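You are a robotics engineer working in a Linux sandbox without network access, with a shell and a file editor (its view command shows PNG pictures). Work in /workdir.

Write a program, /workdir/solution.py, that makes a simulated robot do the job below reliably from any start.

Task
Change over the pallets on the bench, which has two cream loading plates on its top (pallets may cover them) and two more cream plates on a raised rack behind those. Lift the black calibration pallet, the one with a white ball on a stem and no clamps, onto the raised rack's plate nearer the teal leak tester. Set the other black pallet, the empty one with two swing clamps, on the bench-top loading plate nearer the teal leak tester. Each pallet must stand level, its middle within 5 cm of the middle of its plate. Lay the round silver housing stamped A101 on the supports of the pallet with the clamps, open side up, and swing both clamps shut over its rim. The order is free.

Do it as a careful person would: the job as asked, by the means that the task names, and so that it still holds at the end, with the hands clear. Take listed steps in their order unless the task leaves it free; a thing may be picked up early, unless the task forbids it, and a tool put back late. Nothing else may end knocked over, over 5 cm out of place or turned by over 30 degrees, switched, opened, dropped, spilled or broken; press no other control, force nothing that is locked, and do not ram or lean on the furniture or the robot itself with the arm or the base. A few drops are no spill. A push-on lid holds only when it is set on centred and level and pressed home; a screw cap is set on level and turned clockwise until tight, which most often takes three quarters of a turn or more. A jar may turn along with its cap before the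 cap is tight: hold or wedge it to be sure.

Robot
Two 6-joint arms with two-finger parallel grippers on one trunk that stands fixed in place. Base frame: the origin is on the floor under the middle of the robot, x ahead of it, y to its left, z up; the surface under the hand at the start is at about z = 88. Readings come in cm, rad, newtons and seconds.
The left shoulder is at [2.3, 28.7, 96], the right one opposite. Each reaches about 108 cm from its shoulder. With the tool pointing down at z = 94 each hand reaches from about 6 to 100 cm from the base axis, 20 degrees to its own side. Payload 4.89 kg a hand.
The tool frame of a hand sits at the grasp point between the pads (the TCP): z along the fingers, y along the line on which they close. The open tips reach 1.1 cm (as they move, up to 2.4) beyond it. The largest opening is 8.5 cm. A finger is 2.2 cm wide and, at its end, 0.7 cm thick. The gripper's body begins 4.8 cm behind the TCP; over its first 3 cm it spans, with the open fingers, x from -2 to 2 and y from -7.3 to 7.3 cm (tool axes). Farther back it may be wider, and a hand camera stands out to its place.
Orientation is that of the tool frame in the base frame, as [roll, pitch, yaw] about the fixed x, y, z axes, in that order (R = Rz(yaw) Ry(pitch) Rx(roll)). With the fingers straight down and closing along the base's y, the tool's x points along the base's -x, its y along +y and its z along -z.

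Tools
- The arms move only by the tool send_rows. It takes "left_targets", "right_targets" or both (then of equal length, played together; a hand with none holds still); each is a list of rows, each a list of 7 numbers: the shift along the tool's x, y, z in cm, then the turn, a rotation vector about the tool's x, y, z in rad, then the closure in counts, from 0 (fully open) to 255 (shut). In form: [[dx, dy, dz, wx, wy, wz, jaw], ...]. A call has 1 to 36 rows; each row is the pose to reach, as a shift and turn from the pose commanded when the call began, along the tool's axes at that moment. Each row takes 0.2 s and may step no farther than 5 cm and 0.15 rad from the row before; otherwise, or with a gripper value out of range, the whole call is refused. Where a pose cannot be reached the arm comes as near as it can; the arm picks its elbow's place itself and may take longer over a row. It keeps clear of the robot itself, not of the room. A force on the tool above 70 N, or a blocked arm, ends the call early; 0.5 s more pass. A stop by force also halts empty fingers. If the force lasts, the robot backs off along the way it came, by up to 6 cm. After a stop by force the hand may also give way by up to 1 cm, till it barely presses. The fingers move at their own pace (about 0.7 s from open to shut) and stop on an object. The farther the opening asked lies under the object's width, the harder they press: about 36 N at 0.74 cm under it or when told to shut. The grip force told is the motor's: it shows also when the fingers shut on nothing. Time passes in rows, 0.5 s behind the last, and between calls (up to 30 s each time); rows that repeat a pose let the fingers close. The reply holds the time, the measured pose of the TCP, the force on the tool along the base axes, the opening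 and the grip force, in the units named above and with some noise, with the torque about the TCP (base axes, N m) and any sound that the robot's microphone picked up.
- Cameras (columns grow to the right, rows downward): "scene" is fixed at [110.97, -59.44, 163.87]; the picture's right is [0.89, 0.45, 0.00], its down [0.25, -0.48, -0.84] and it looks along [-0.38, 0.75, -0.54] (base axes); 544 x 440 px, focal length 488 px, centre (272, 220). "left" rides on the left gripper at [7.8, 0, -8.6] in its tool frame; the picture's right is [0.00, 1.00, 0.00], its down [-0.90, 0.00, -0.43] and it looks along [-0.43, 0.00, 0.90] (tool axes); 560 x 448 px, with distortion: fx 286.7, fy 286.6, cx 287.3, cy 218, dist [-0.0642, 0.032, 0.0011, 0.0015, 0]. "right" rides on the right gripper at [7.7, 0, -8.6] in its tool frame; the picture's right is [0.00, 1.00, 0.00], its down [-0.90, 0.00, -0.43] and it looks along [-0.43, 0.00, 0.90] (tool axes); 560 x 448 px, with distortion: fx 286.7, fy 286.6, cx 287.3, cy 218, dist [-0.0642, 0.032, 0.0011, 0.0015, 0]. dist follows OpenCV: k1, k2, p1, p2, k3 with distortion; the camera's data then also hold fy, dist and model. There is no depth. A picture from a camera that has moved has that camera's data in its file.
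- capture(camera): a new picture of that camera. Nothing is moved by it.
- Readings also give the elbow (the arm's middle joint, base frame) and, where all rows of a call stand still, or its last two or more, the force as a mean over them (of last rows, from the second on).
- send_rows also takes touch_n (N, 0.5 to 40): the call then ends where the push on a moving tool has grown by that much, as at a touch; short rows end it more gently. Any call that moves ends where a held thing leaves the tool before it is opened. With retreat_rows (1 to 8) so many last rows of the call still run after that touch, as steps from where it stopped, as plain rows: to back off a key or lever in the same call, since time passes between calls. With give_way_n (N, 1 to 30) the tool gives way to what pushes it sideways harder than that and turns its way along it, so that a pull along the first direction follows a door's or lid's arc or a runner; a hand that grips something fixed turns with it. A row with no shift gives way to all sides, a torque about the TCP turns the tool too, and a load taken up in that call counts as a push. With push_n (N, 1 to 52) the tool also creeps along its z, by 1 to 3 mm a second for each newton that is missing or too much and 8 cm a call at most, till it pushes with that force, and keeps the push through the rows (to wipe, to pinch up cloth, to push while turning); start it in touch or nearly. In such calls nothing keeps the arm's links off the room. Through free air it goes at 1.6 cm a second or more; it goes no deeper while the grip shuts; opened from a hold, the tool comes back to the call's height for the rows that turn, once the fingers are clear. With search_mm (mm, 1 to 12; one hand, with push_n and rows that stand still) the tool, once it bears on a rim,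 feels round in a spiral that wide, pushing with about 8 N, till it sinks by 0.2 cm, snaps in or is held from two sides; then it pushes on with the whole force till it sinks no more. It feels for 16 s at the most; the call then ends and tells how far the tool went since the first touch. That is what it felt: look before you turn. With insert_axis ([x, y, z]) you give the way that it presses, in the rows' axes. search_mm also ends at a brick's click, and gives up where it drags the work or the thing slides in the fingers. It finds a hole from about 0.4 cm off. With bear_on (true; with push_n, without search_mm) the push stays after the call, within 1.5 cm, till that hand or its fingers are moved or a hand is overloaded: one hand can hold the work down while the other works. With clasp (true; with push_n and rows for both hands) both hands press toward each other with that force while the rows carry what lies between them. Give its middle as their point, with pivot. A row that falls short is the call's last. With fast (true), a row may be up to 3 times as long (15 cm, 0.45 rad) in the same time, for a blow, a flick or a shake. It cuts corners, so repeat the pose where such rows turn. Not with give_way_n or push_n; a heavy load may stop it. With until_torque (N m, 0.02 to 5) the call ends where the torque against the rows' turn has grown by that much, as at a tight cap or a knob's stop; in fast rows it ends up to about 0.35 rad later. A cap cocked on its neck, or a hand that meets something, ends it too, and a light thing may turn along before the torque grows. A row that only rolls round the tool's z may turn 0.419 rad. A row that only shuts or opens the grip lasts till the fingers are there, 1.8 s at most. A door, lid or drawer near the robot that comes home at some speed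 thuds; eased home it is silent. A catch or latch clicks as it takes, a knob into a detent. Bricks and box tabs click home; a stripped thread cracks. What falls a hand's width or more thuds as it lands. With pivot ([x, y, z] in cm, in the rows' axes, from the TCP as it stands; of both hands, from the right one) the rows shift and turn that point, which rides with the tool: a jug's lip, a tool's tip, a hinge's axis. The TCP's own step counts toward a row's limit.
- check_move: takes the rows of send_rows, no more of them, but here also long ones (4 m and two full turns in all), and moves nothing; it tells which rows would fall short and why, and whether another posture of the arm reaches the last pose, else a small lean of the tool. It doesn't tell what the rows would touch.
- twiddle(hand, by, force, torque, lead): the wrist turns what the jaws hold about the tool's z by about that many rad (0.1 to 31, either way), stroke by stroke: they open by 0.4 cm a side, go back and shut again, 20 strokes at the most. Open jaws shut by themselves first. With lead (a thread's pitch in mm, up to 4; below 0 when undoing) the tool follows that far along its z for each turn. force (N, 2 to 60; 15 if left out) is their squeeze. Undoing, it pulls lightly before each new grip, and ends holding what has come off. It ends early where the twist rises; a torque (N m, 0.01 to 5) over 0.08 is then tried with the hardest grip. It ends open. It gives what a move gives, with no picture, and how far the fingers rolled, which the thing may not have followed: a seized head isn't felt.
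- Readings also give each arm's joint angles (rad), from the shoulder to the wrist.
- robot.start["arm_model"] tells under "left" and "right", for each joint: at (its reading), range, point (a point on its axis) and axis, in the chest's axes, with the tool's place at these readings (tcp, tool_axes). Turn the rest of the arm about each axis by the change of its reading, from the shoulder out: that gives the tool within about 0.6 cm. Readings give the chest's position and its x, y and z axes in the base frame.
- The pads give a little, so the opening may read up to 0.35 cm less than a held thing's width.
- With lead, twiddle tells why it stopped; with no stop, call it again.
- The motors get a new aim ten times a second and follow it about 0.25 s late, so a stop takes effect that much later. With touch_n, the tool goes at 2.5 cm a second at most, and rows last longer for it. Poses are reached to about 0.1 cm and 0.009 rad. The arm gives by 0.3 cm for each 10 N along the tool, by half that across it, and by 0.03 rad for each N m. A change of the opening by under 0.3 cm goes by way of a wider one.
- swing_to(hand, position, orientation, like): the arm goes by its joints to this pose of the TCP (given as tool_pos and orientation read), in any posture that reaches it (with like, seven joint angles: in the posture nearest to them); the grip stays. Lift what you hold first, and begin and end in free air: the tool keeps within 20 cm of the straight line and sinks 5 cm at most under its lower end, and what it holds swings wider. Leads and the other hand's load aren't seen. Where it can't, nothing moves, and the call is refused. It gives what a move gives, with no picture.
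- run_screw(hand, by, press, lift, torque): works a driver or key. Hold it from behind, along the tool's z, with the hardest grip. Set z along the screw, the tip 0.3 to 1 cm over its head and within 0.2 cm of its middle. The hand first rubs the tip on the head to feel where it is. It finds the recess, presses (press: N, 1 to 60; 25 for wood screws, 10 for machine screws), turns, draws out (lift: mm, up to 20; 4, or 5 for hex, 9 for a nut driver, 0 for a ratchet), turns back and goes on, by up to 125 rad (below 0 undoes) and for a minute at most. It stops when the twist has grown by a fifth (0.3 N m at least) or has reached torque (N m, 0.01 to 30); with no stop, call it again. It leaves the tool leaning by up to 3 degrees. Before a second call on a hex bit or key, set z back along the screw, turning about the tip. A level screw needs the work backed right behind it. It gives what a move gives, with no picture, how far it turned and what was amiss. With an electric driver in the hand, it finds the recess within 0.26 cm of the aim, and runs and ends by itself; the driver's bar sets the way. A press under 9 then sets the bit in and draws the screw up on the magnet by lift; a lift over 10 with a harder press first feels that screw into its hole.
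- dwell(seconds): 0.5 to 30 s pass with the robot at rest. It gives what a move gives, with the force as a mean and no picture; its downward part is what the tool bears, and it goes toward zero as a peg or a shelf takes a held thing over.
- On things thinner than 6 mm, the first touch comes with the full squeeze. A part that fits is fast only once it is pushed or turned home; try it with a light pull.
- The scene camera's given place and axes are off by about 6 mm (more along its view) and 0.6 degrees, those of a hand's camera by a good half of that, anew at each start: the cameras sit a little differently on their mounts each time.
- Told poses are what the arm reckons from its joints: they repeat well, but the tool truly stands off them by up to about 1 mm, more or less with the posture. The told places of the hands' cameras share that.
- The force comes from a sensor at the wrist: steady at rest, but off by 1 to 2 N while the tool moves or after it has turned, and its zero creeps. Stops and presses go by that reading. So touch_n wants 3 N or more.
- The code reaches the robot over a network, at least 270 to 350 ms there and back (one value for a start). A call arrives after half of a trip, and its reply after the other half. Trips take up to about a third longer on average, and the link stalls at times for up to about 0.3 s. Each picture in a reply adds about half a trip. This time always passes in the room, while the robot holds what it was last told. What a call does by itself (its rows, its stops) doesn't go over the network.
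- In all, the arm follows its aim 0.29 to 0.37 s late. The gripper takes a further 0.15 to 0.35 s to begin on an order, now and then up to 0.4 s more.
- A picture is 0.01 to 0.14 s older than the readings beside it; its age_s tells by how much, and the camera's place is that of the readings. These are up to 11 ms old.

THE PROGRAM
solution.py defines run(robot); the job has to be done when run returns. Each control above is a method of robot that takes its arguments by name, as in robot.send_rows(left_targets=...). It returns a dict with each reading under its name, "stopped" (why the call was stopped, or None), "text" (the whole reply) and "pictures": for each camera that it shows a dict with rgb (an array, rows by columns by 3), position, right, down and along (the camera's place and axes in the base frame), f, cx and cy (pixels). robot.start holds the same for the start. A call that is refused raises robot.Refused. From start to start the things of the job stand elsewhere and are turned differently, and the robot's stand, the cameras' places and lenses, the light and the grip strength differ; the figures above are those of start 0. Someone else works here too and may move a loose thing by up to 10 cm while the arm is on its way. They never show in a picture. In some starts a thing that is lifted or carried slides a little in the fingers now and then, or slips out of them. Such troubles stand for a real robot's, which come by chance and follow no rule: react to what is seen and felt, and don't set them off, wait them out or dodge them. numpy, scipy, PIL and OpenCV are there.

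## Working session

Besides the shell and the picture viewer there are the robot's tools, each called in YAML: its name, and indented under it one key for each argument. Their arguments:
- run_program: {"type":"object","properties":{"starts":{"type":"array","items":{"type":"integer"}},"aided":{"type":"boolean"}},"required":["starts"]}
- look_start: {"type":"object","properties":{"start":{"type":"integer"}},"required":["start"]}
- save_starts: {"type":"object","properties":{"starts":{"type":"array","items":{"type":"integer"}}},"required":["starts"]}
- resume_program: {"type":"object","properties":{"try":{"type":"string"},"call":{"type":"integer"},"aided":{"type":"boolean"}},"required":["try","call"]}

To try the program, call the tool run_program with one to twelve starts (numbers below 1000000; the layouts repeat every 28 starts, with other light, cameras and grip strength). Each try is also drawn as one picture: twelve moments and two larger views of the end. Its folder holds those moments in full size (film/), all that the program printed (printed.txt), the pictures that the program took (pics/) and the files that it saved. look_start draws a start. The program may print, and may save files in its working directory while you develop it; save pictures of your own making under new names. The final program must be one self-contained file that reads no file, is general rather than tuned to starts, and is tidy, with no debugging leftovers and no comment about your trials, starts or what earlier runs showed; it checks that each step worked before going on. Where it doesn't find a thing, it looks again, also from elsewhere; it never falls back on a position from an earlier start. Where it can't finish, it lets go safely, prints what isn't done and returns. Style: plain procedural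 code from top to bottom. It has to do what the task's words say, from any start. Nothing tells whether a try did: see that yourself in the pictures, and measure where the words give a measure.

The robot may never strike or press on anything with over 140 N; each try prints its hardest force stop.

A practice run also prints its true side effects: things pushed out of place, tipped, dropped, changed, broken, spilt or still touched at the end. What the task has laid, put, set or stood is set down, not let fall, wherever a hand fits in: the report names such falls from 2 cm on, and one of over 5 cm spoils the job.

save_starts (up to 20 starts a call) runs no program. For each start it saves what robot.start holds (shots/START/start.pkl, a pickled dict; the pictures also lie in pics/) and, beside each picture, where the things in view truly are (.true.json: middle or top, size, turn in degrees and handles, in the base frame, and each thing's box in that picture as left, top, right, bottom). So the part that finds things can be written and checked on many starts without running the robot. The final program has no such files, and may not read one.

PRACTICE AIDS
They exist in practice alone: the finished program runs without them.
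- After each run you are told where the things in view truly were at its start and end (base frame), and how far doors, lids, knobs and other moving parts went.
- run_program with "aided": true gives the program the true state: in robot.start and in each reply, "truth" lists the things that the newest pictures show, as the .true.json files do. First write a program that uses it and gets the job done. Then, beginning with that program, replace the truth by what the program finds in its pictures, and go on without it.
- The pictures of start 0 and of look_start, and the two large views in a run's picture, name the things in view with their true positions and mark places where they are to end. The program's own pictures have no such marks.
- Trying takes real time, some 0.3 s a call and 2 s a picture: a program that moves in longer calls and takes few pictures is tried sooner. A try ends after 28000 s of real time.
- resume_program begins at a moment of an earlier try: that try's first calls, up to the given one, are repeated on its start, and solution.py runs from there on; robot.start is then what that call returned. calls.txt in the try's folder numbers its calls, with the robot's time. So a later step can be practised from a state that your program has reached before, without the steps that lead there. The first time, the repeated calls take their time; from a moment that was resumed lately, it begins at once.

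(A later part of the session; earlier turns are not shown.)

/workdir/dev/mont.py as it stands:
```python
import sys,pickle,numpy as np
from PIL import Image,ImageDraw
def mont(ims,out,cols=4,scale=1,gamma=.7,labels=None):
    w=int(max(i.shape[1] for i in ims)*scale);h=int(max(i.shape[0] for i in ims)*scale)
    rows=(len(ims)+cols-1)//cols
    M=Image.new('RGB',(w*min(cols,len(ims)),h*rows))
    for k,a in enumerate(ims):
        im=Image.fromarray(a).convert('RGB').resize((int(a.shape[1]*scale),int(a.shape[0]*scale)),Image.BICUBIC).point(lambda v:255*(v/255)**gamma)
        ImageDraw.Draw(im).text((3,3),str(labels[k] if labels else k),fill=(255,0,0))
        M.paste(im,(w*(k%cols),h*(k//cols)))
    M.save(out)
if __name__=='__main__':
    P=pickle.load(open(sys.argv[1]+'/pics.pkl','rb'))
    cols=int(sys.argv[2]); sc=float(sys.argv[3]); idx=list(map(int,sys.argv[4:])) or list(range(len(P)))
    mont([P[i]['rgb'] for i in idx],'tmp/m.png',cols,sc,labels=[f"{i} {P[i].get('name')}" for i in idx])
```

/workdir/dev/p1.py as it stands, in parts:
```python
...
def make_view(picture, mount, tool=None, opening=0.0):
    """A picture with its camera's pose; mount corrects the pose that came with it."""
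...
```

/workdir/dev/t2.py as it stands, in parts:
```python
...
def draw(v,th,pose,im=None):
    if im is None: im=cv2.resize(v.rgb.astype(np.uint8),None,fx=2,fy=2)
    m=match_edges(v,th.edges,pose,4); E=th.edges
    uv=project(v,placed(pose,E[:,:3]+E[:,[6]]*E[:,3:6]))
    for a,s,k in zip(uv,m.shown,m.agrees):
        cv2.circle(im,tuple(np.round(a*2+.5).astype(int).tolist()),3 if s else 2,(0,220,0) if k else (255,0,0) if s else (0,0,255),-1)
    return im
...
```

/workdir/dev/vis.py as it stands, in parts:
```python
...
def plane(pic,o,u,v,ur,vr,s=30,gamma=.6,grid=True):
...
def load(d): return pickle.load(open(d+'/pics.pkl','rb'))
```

run_program:
  starts: [0]
  aided: true

```text
start 0: the program ran to its end; ended at 258 s after 107 calls; force stops 0; side effects: none; picture: runs/006_start0/film.png
truly, at the start (base frame, cm): calibration pallet middle [67.9, 27.5, 95.3], turned -90.0 degrees; left buffer slot top [102.8, 27.5, 101.0], turned -90.0 degrees; fixture pallet middle [67.9, 2.5, 94.7], turned -90.0 degrees; left loading station top [70.5, 27.5, 89.2], turned -90.0 degrees; cast housing middle [37.5, 2.0, 89.7], turned -180.0 degrees; seat of pallet twenty-two top [70.5, 2.5, 96.7], turned -90.0 degrees; left swing clamp of pallet twenty-two middle [79.7, 10.2, 101.6], turned to 95.0 degrees (shut 0.0, open 95.0); right swing clamp of pallet twenty-two middle [61.3, -5.2, 101.6], turned to 95.0 degrees (shut 0.0, open 95.0); probe plunger middle [78.0, -30.0, 104.2], slid to -0.0 (shut 0.0, open 6.0); probe carriage middle [84.1, -29.8, 114.7], slid to 0.0 (shut 0.0, open 9.0)
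truly, at the end (base frame, cm): calibration pallet middle [100.2, 27.5, 107.1], turned -90.0 degrees; left buffer slot top [102.8, 27.5, 101.0], turned -90.0 degrees; fixture pallet middle [67.8, 27.5, 94.7], turned -90.0 degrees; left loading station top [70.5, 27.5, 89.2], turned -90.0 degrees; cast housing middle [70.5, 27.4, 98.4], turned -156.0 degrees; seat of pallet twenty-two top [70.5, 27.5, 96.7], turned -90.0 degrees; left swing clamp of pallet twenty-two middle [79.1, 35.2, 101.6], turned to 0.0 degrees (shut 0.0, open 95.0); right swing clamp of pallet twenty-two middle [61.8, 19.8, 101.6], turned to -0.0 degrees (shut 0.0, open 95.0); lid latch middle [65.0, 48.8, 101.2], turned to 0.0 degrees (shut 0.0, open 95.0); tester reset button middle [57.2, 53.0, 94.4], slid to -0.0 (shut 0.0, open 0.3); leak tester lid middle [75.9, 62.0, 98.9], turned to -0.0 degrees (shut 0.0, open 100.0); leak test button middle [57.2, 58.0, 94.4], slid to -0.0 (shut 0.0, open 0.3)
truly, parts that move: left swing clamp of pallet twenty-two turns from 0 (shut) to 95 (open) degrees: 95 at the start, -0 to 95 on the way, 0 at the end; right swing clamp of pallet twenty-two turns from 0 (shut) to 95 (open) degrees: 95 at the start, -0 to 95 on the way, -0 at the end; probe plunger slides from 0 (shut) to 60 (open) mm: -0 at the start, -0 to -0 on the way, -0 at the end; probe carriage slides from 0 (shut) to 90 (open) mm: 0 at the start, 0 to 0 on the way, 0 at the end; lid latch turns from 0 (shut) to 95 (open) degrees: 0 at the start, 0 to 0 on the way, 0 at the end; leak tester lid turns from 0 (shut) to 100 (open) degrees: -0 at the start, -0 to -0 on the way, -0 at the end; tester reset button slides from 0 (shut) to 3 (open) mm: -0 at the start, -0 to -0 on the way, -0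 at the end; leak test button slides from 0 (shut) to 3 (open) mm: -0 at the start, -0 to -0 on the way, -0 at the end
stopped in row 11 (left hand): the force on the tool changed by as much as 
   pic36 fit housi [70.43 27.54 96.82 60.26  0.22 -0.06] s0.79 err [-0.07  0.05  0.02] true [70.5, 27.5, 98.5] -156.0 1
   t191.9 [ 62.27  32.2   99.72  59.68  -0.29 -10.29] F[-0.3, -0.2, -0.4] T[0.03, -0.05, 0.01] w3.96 g0.0 
   pic37 fit housi [70.47 27.55 96.73 60.33  0.41  0.42] s0.85 err [-0.01  0.16  0.03] true [70.5, 27.4, 98.4] -156.0 0
   t195.2 [ 60.29  33.27 112.55  59.68  -0.29 -10.29] F[-0.7, 0.2, -0.4] T[-0.03, -0.1, -0.01] w3.96 g0.1 
   pic38 fit housi [70.5  27.6  96.8  60.32 -0.   -0.03] s0.93 err [-0.   0.2  0.1] true [70.5, 27.4, 98.4] -156.0 0
   t200.8 [ 70.49  27.52 114.65   0.09   0.23   0.09] F[-1.0, 0.9, 1.0] T[-0.16, -0.03, -0.06] w8.51 g0.1 
   t205.1 [ 79.44  35.46 108.43 -43.29   0.     0.09] F[-1.5, 0.7, 1.1] T[-0.15, -0.03, -0.08] w4.03 g0.0 
   t208.9 [ 79.41  35.55 103.36 -42.78  -0.     0.09] F[0.1, 0.5, 0.5] T[-0.05, 0.01, 0.0] w4.03 g0.1 
   t211.7 [ 79.37  35.5  103.37 -43.12   0.     0.09] F[-0.2, 0.2, 0.5] T[-0.07, 0.0, -0.17] w1.21 g35.9 
   t218.1 [  79.44   35.51  103.37 -139.49    0.      0.09] F[0.1, 0.3, 1.1] T[-0.08, 0.12, 0.24] w1.24 g35.4 stopped in row 26 (left hand): the torque grew by the amount asked; the com
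{'left swing clamp of pallet twenty-two': -0.0, 'right swing clamp of pallet twenty-two': 95.0}
   t220.9 [  79.44   35.51  103.38 -139.89    0.      0.09] F[-0.1, 0.8, 0.8] T[-0.15, 0.1, -0.07] w4.09 g0.0 
   t223.0 [  79.45   35.51  109.38 -139.89    0.      0.09] F[-0.4, 0.4, 0.8] T[-0.09, 0.07, -0.08] w4.09 g0.0 
   t229.8 [ 61.63  19.43 108.39 -43.01   0.11   0.21] F[0.3, -0.2, 0.3] T[0.03, 0.04, 0.0] w4.09 g0.1 
   t233.6 [ 61.6   19.46 103.41 -43.01  -0.29   0.03] F[0.2, 0.2, -0.2] T[-0.04, 0.03, 0.01] w4.03 g0.1 
   t236.3 [ 61.61  19.47 103.41 -43.18  -0.11  -0.38] F[0.1, 0.7, 0.0] T[-0.03, -0.13, -0.09] w1.21 g36.1 
   t242.8 [  61.5    19.5   103.4  -139.61   -0.4    -0.09] F[-0.5, 0.0, 0.5] T[-0.04, 0.06, 0.26] w1.24 g35.8 stopped in row 26 (left hand): the torque grew by the amount asked; the com
{'left swing clamp of pallet twenty-two': 0.0, 'right swing clamp of pallet twenty-two': -0.0}
   t245.6 [  61.5    19.5   103.4  -139.89   -0.4    -0.09] F[-0.3, 0.1, 0.9] T[-0.04, 0.07, -0.06] w4.09 g0.2 
   t247.7 [  61.47   19.52  109.41 -139.89   -0.4    -0.09] F[-0.1, -0.1, 0.2] T[-0.02, 0.1, -0.09] w4.09 g0.0 
   t257.8 [ 70.49  27.53 114.71   0.09   0.29   0.09] F[0.5, -0.5, -1.4] T[0.09, 0.0, 0.03] w8.51 g0.0
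```

```bash
cd /workdir; sed -e 's/  */ /g' runs/006_start0/printed.txt | cut -c1-140 | head -92; python3 dev/mont.py runs/006_start0 5 0.7 0 1 2 3 4 20 35 39 40 42 43 44 45 47 48
```

```text
 t5.9 [ 25.01 -64.99 129.94 0.03 -0.11 -0.02] F[0.4, 0.5, 0.2] T[-0.05, 0.05, 0.01] w8.51 g0.1 
 t11.6 [ 84.37 14.97 123.62 0.02 -24.69 0.21] F[-0.4, -0.2, -0.4] T[0.04, -0.08, 0.04] w8.51 g0.0 
 pic0 scan cream [102.66 2.73 100.34 0.41 0. 0. ] s0.96 
 pic0 scan cream [102.51 27.74 100.4 0.22 0. 0. ] s0.94 
 t19.8 [ 87. 30.83 121.77 66.21 -4.81 -29.83] F[0.7, -1.6, -2.1] T[0.2, -0.18, 0.17] w8.51 g0.0 
 pic1 fit cream [102.8 27.17 100.34 0.21 -0.1 -0.13] s0.99 
 t28.6 [ 86.95 30.81 121.74 -14.87 -30.19 -0.02] F[0.4, -0.2, -0.6] T[0.04, 0.01, 0.03] w8.51 g0.2 
 pic2 fit cream [102.76 27.72 100.31 0.41 -0.19 0.29] s0.97 
 t37.5 [ 86.89 30.84 121.81 -96.41 -4.81 29.71] F[-1.2, 0.6, 0.7] T[-0.06, 0.03, -0.06] w8.51 g0.0 
 pic3 fit cream [103.23 27.88 100.5 0.38 -0.5 0.05] s0.98 
 t46.3 [ 91.75 29.57 113.18 -15.22 -29.79 -0.02] F[-0.4, -0.8, -1.1] T[0.09, -0.12, 0.09] w8.51 g0.0 
 pic4 fit cream [102.76 27.64 100.35 0.42 -0.18 0.22] s0.96 
mount [-0.01 0.52 -0.3 -0.53 -0.08 -0.12] plate [102.79 27.59 101. 0.65 0. 0. ]
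 t50.8 [ 63.83 29.83 108.95 -19.8 -34.89 0.09] F[0.0, -0.3, -1.5] T[0.03, -0.11, 0.04] w3.96 g0.0 
 t52.4 [ 63.82 29.9 107.69 -19.97 -35.18 -0.21] F[-0.6, -0.6, -0.7] T[0.08, -0.13, 0.1] w3.96 g0.1 
 pic5 fit calib [70.49 27.52 89.35 0.53 0.26 -0.39] s0.87 err [-0.02 0.04 0.16] true [67.9, 27.5, 95.3] -90.0 0
 t57.4 [ 68.16 28.47 101.36 -19.29 -34.78 -0.61] F[-0.1, -0.4, 0.4] T[0.05, 0.02, 0.05] w3.96 g0.1 
 pic6 fit calib [70.48 27.53 89.34 0.57 0.17 -0.36] s0.69 err [-0.03 0.04 0.15] true [67.9, 27.5, 95.3] -90.0 0
 t60.8 [ 70.29 27.65 98.04 -19. -35.01 -0.21] F[-0.1, 0.5, -0.5] T[-0.07, -0.05, -0.03] w3.96 g0.0 
 pic7 fit calib [70.45 27.51 89.35 0.58 0.18 -0.32] s0.94 err [-0.07 0.01 0.16] true [67.9, 27.5, 95.3] -90.0 0
grip error [ 0. 0.03 0.05 -0.14 -0.07 -0.34]
 t63.6 [ 70.27 27.61 98.03 -19. -35.01 -0.21] F[-1.8, -1.8, 0.5] T[-0.07, -0.3, 0.0] w1.24 g34.9 
 pic8 fit calib [70.48 27.53 89.35 0.58 0.18 -0.34] s0.94 err [-0.03 0.04 0.16] true [67.9, 27.5, 95.3] -90.0 0
 t67.2 [ 70.31 27.68 101.03 -19. -35.12 -0.09] F[-0.1, 0.3, -21.0] T[-0.02, -0.44, -0.05] w1.24 g35.1 
 pic9 fit calib [70.7 27.64 92.36 0.44 -0.61 -0.12] s0.91 err [0. 0.03 0.13] true [68.0, 27.6, 98.3] -90.0 1
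in hand [ -0.3 0.02 8.67 -19.38 -34.51 -0.2 ]
 t71.1 [ 70.26 27.68 112.58 -18.71 -34.61 -0.78] F[-0.1, 0.0, -20.7] T[0.03, -0.39, -0.01] w1.21 g34.5 
 pic10 fit calib [ 70.78 27.64 103.89 0.1 -1.14 -0.02] s0.79 err [0.03 0.04 0.14] true [68.0, 27.6, 109.8] -91.0 1
in hand [ -0.35 0.04 8.7 -18.58 -33.52 -1.2 ]
 t79.7 [102.35 27.59 112.4 -18.02 -32.89 -1.41] F[-0.2, 0.0, -20.8] T[0.03, -0.35, 0.0] w1.21 g34.8 
 pic11 fit calib [103. 27.39 103.73 -0.17 -0.94 -0.52] s0.82 err [-0.03 0.05 0.09] true [100.3, 27.4, 109.7] -91.0 1
in hand [ -0.51 0.12 8.68 -17.98 -31.83 -1.17]
 t82.5 [102.32 27.68 111.18 -16.99 -32.2 -1.29] F[-0.2, -0.1, -20.4] T[0.06, -0.39, 0.01] w1.21 g34.9 
 pic12 fit calib [102.8 27.57 102.49 0.77 -0.23 -0.21] s0.80 err [-0.06 0.06 0.18] true [100.2, 27.5, 108.4] -90.0 0
 t86.1 [102.26 27.75 109.98 -17.11 -32.2 -0.78] F[-2.3, 1.3, -18.5] T[0.19, -0.52, 0.01] w0.95 g36.5 stopped in row 11 (left hand): the forc
 pic13 fit calib [102.82 27.45 101.25 0.62 0.29 -1.01] s0.76 err [0.02 0.03 0.16] true [100.2, 27.5, 107.2] -90.0 1
 t89.7 [102.34 27.64 109.88 -17.11 -32.2 -0.78] F[0.5, -0.3, -0.1] T[0.04, 0.06, 0.01] w4.03 g0.1 
 pic14 fit calib [102.78 27.48 101.16 0.57 0.22 -0.25] s0.75 err [-0.03 -0.02 0.17] true [100.2, 27.5, 107.1] -90.0 0
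 t92.9 [ 95.8 30.02 120.91 -17.11 -32.2 -0.78] F[0.5, 0.4, -0.5] T[-0.04, 0.02, -0.06] w4.03 g0.1 
 pic15 fit calib [102.77 27.5 101.18 0.64 -0.11 -0.29] s0.77 err [-0.07 0. 0.17] true [100.2, 27.5, 107.1] -90.0 0
 t100.1 [ 70.43 2.53 109.14 -89.87 -0.17 0.21] F[-0.2, 1.3, 1.6] T[-0.23, 0.1, -0.1] w8.51 g0.0 
 t101.7 [ 70.48 2.45 107.91 -90.27 -0.29 -0.21] F[-0.1, 0.9, 2.0] T[-0.17, 0.1, -0.08] w8.51 g0.1 
 pic16 fit clamp [70.53 2.59 89.34 0.7 -0.09 -0.15] s0.97 err [-0.01 0.07 0.1 ] true [67.9, 2.5, 94.7] -90.0 0
 t106.7 [ 70.49 2.66 99.98 -89.19 0. 0.21] F[0.1, -0.1, -0.3] T[0.01, 0.02, 0.01] w8.51 g0.1 
 pic17 fit clamp [70.52 2.6 89.34 0.73 -0.2 -0.1 ] s0.79 err [-0.03 0.07 0.1 ] true [67.9, 2.5, 94.7] -90.0 0
 t110.1 [ 70.51 2.61 96.09 -89.3 -0. 0.21] F[0.0, 0.2, -0.3] T[-0.03, 0.0, -0.01] w8.51 g0.1 
 pic18 fit clamp [70.52 2.6 89.35 0.74 -0.19 -0.07] s0.57 err [-0.03 0.07 0.11] true [67.9, 2.5, 94.7] -90.0 0
grip error [ 0. 0.01 -0.04 0.05 0.07 -0.01]
 t112.8 [ 70.47 2.61 96.06 -89.3 0. 0.09] F[2.3, -0.1, 0.0] T[-0.02, 0.34, -0.03] w7.92 g36.0 
 pic19 fit clamp [70.5 2.6 89.35 0.68 -0.17 -0.05] s0.58 err [0.05 0.07 0.11] true [67.8, 2.5, 94.7] -90.0 0
 t117.3 [ 70.48 2.58 99.11 -89.3 -0.17 0.09] F[0.0, 0.0, -25.0] T[0.05, -0.46, -0.02] w7.92 g35.4 
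 pic20 fit clamp [70.51 2.54 92.43 0.66 -0.36 -0.36] s0.67 err [0.05 0.04 0.18] true [67.8, 2.5, 97.7] -90.0 0
in hand [ 0.01 0. 6.68 -89.96 0.18 -0.27]
 t119.9 [ 70.49 2.64 99. -89.3 0.29 -0.21] F[-0.1, 0.0, -25.2] T[0.03, -0.45, -0.02] w7.92 g35.8 
 pic21 fit clamp [70.54 2.68 92.31 0.66 -0.05 0.19] s0.65 err [0.01 0.03 0.18] true [67.9, 2.6, 97.6] -90.0 0
in hand [ -0.05 -0.01 6.69 -89.96 0.1 -0.26]
 t126.3 [ 70.55 27.48 99.08 -90.1 0. -0.09] F[0.9, -0.2, -25.0] T[0.04, -0.33, -0.01] w7.92 g35.3 
 pic22 fit clamp [70.55 27.47 92.38 -0.2 -0.13 -0.23] s0.57 err [0.01 0.1 0.15] true [67.9, 27.4, 97.7] -91.0 0
in hand [ 0.01 -0.02 6.7 -89.9 0.23 -0.22]
 t129.2 [ 70.46 27.47 97.37 -90.1 0. -0.09] F[0.7, 0.6, -25.1] T[-0.05, -0.36, -0.02] w7.92 g34.9 
 pic23 fit clamp [70.5 27.46 90.69 -0.18 -0.07 -0.24] s0.60 err [0.06 0.09 0.16] true [67.8, 27.4, 96.0] -91.0 0
 t133.0 [ 70.47 27.59 96.08 -89.59 0.23 -0.32] F[0.7, 0.6, -22.8] T[0.07, -0.52, 0.18] w7.92 g34.9 stopped in row 12 (left hand): the force 
 pic24 fit clamp [70.5 27.58 89.38 0.33 -0.17 0.09] s0.60 err [0.05 0.06 0.14] true [67.8, 27.5, 94.7] -90.0 0
 t136.5 [ 70.37 27.52 96.07 -89.59 0.29 -0.32] F[-0.1, -0.5, 0.2] T[0.08, -0.02, 0.01] w8.51 g0.1 
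 pic25 fit clamp [70.48 27.59 89.36 0.47 -0.14 -0.09] s0.57 err [0.04 0.07 0.13] true [67.8, 27.5, 94.7] -90.0 0
 t139.7 [ 70.49 27.45 109.03 -89.59 0.29 -0.21] F[-0.4, -0.5, 0.3] T[0.07, -0.08, 0.01] w8.51 g0.1 
 pic26 fit clamp [70.49 27.59 89.31 0.5 -0.08 -0.11] s0.98 err [0.05 0.08 0.08] true [67.8, 27.5, 94.7] -90.0 0
 t148.5 [ 30.82 11.29 109.06 35.61 0.11 -8.69] F[0.5, -1.5, -1.5] T[0.23, -0.15, 0.12] w4.03 g0.0 
 t150.6 [ 30.84 11.1 102.89 36.13 0.23 -9.2 ] F[0.1, -1.3, -1.6] T[0.22, -0.22, 0.14] w4.03 g0.1 
 pic27 fit housi [37.49 2.13 88.09 37.13 0.05 0.01] s0.94 err [-0.01 0.13 0.09] true [37.5, 2.0, 89.7] -180.0 0
 t155.5 [31.55 10.18 95.07 37.1 -0.23 -9.2 ] F[-0.6, -0.1, -0.4] T[0.01, -0.1, 0.01] w4.03 g0.1 
 pic28 fit housi [37.5 2.11 88.06 37.05 0.07 0.13] s0.87 err [0. 0.11 0.06] true [37.5, 2.0, 89.7] -180.0 0
 t158.9 [31.82 9.56 91.04 37.1 0.17 -8.51] F[0.0, 0.0, 0.3] T[0.0, 0.02, -0.01] w4.03 g0.1 
 pic29 fit housi [37.46 2.13 88.02 37.28 0.27 0.6 ] s0.92 err [-0.02 0.12 0.02] true [37.5, 2.0, 89.7] -180.0 0
grip error [ 0. -0.03 0.09 0.19 -0.07 0.12]
 t161.7 [31.82 9.57 91.03 36.99 0.17 -8.46] F[-0.5, -0.2, 0.2] T[0.1, 0.0, -0.03] w1.04 g36.1 
 pic30 fit housi [37.51 2.05 88.01 37.17 0.37 0.49] s0.85 err [0.03 0.15 0.01] true [37.5, 1.9, 89.7] -180.0 0
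 t165.3 [31.75 9.63 94. 37.1 0.17 -8.8 ] F[0.5, 0.0, -5.7] T[0.4, 0.38, -0.03] w1.04 g36.0 
 pic31 fit housi [37.5 2.15 90.85 37.45 0.24 0.92] s0.91 err [ 0.02 0.13 -0.05] true [37.5, 2.0, 92.6] -179.0 1
in hand [-0.03 9.49 3. -0.35 -0.07 -9.72]
 t170.1 [ 31.82 9.56 108.09 37.1 0.17 -8.8 ] F[0.2, 0.1, -5.7] T[0.39, 0.35, -0.02] w1.04 g35.9 
 pic32 fit housi [ 37.5 2.1 104.97 37.57 0.39 1.22] s0.87 err [-0.06 0.08 0.07] true [37.6, 2.0, 106.6] -179.0 1
in hand [ 0.02 9.44 2.92 -0.46 -0.22 -10.02]
 t178.5 [ 62.47 32.02 107.92 58.99 0. -10.18] F[0.1, -0.4, -5.5] T[0.33, 0.45, 0.02] w1.04 g36.0 
 pic33 fit housi [ 70.59 27.17 105.02 59.28 0.24 -0.2 ] s0.87 err [-0.11 0.08 0.02] true [70.7, 27.1, 106.7] -157.0 1
in hand [ 0.01 9.45 2.94 -0.29 -0.24 -9.98]
 t183.1 [ 62.38 32.22 101.12 59.97 -0.23 -10. ] F[0.3, 0.4, -5.4] T[0.21, 0.47, 0.01] w1.04 g36.1 
 pic34 fit housi [70.59 27.55 98.17 60.28 0.04 0.03] s0.82 err [-0.01 0.15 0.07] true [70.6, 27.4, 99.8] -156.0 1
 t185.4 [ 62.3 32.19 101.14 59.97 -0.23 -10. ] F[0.7, 0.1, -5.5] T[0.26, 0.52, 0.0] w1.04 g35.9 
 pic35 fit housi [70.49 27.5 98.16 60.28 -0. 0.06] s0.79 err [-0.1 0.1 -0.04] true [70.6, 27.4, 99.9] -156.0 1
 t189.1 [ 62.22 32.24 99.74 59.97 -0.11 -10.12] F[-0.4, -0.8, -4.7] T[0.27, 0.4, 0.03] w1.04 g35.6 stopped in row 11 (left hand): the force 
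 pic36 fit housi [70.43 27.54 96.82 60.26 0.22 -0.06] s0.79 err [-0.07 0.05 0.02] true [70.5, 27.5, 98.5] -156.0 1
```

View /workdir/tmp/m.png

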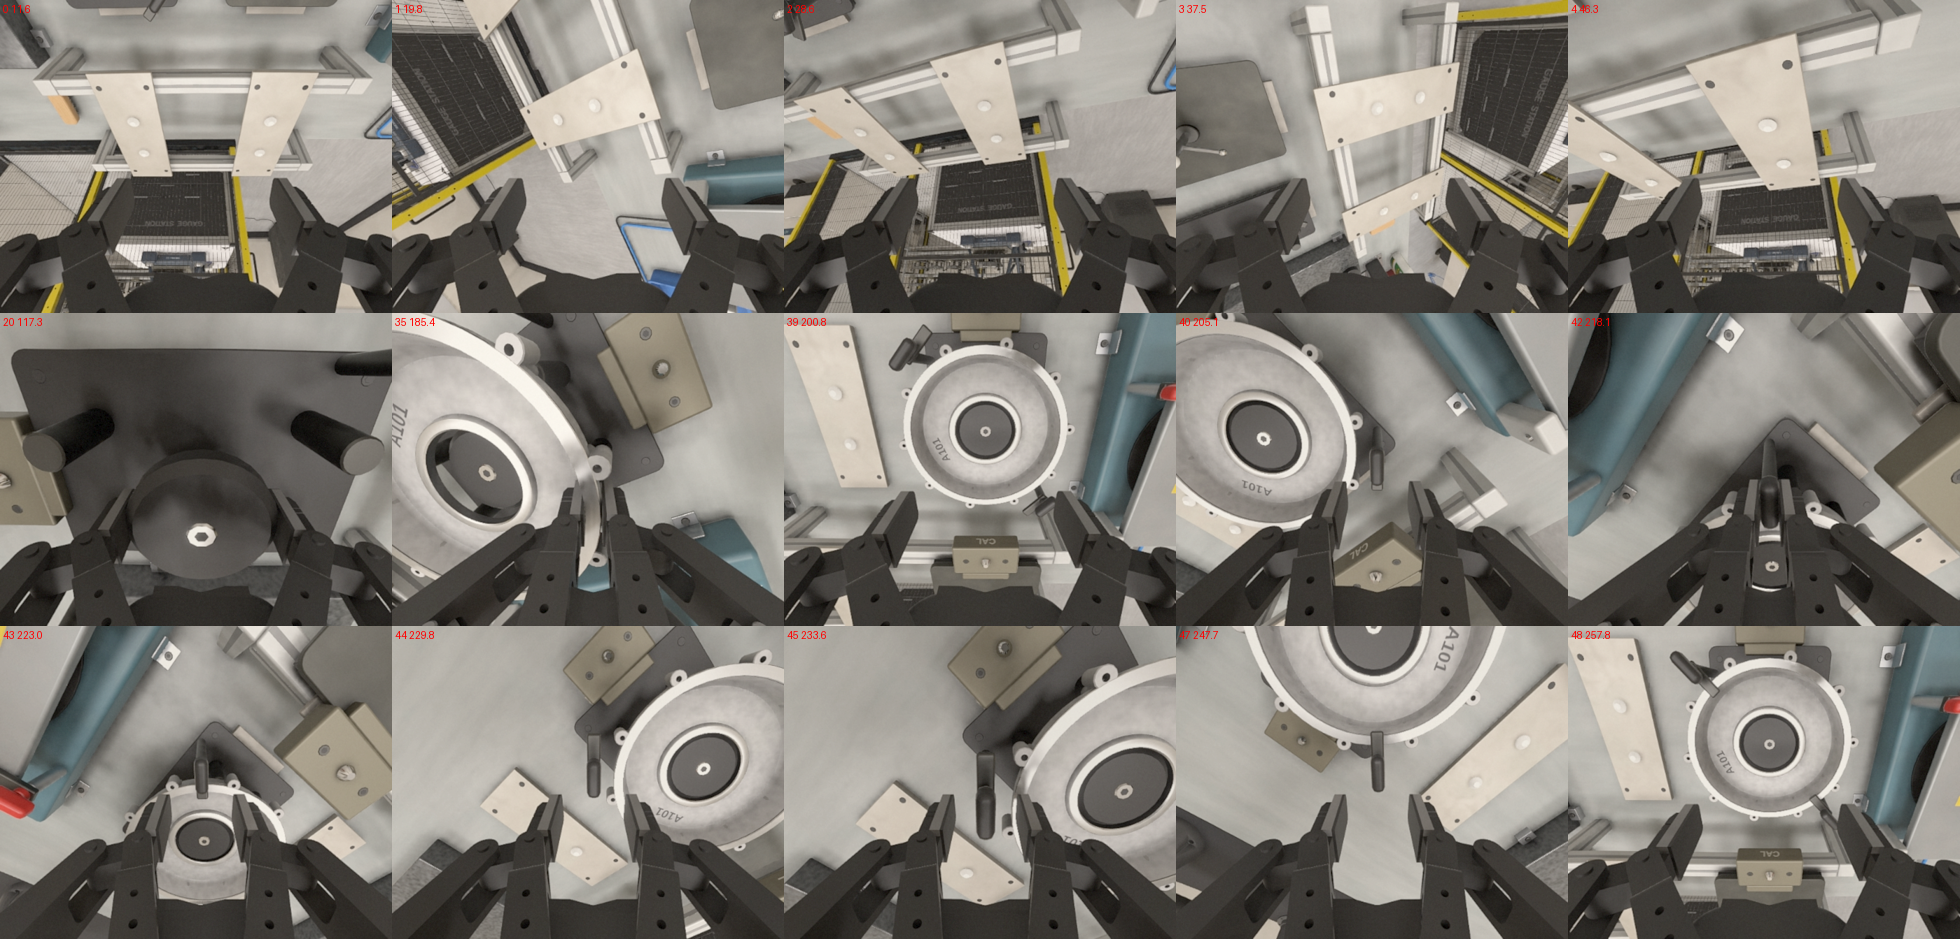

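```bash
cd /workdir; cat > dev/show.py <<'E'
import sys,pickle; sys.path.insert(0,'dev')
from p1 import *
from t2 import draw
from mont import mont
import glob
def loadrun(r):
    d=r if '/' in str(r) else glob.glob(f'runs/{int(r):03d}_*')[0]
    return pickle.load(open(d+'/pics.pkl','rb'))
def V(p): return make_view(p,p['mount'],p['tool'],p['opening'])
def fixed(p):
    c=V(p).camera; return dict(p,right=c[:3,0],down=c[:3,1],along=c[:3,2],position=c[:3,3],cx=p['cx']-.5,cy=p['cy']-.5)
if __name__=='__main__':
    P=loadrun(sys.argv[1]); idx=list(map(int,sys.argv[4:])); ims=[]
    for i in idx:
        v=V(P[i]); im=cv2.resize(P[i]['rgb'],None,fx=2,fy=2)
        for e,p in P[i]['fits']: draw(v,SimpleNamespace(edges=e),p,im)
        ims.append(im)
    mont(ims,'tmp/m.png',int(sys.argv[2]),float(sys.argv[3])/2,labels=idx)
E
cat > tmp/a.py <<'E'
import sys; sys.path.insert(0,'dev')
from show import *; import vis
P=loadrun(6)
a=np.radians(222+180+95); u=[np.cos(a),np.sin(a),0]; v=[-np.sin(a),np.cos(a),0]
a=np.radians(222+180); u2=[np.cos(a),np.sin(a),0]; v2=[-np.sin(a),np.cos(a),0]
ims=[vis.plane(fixed(P[i]),[61.6,19.5,z],U,W,(-4,6),(-3,3),48) for z in (100.7,102.5) for i,U,W in ((39,u,v),(44,u,v),(48,u2,v2),(47,u2,v2))]
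mont(ims,'tmp/m2.png',4,gamma=1)
E
python3 tmp/a.py; python3 dev/show.py 6 3 1.15 6 22 15
```

```text
(no output)
```

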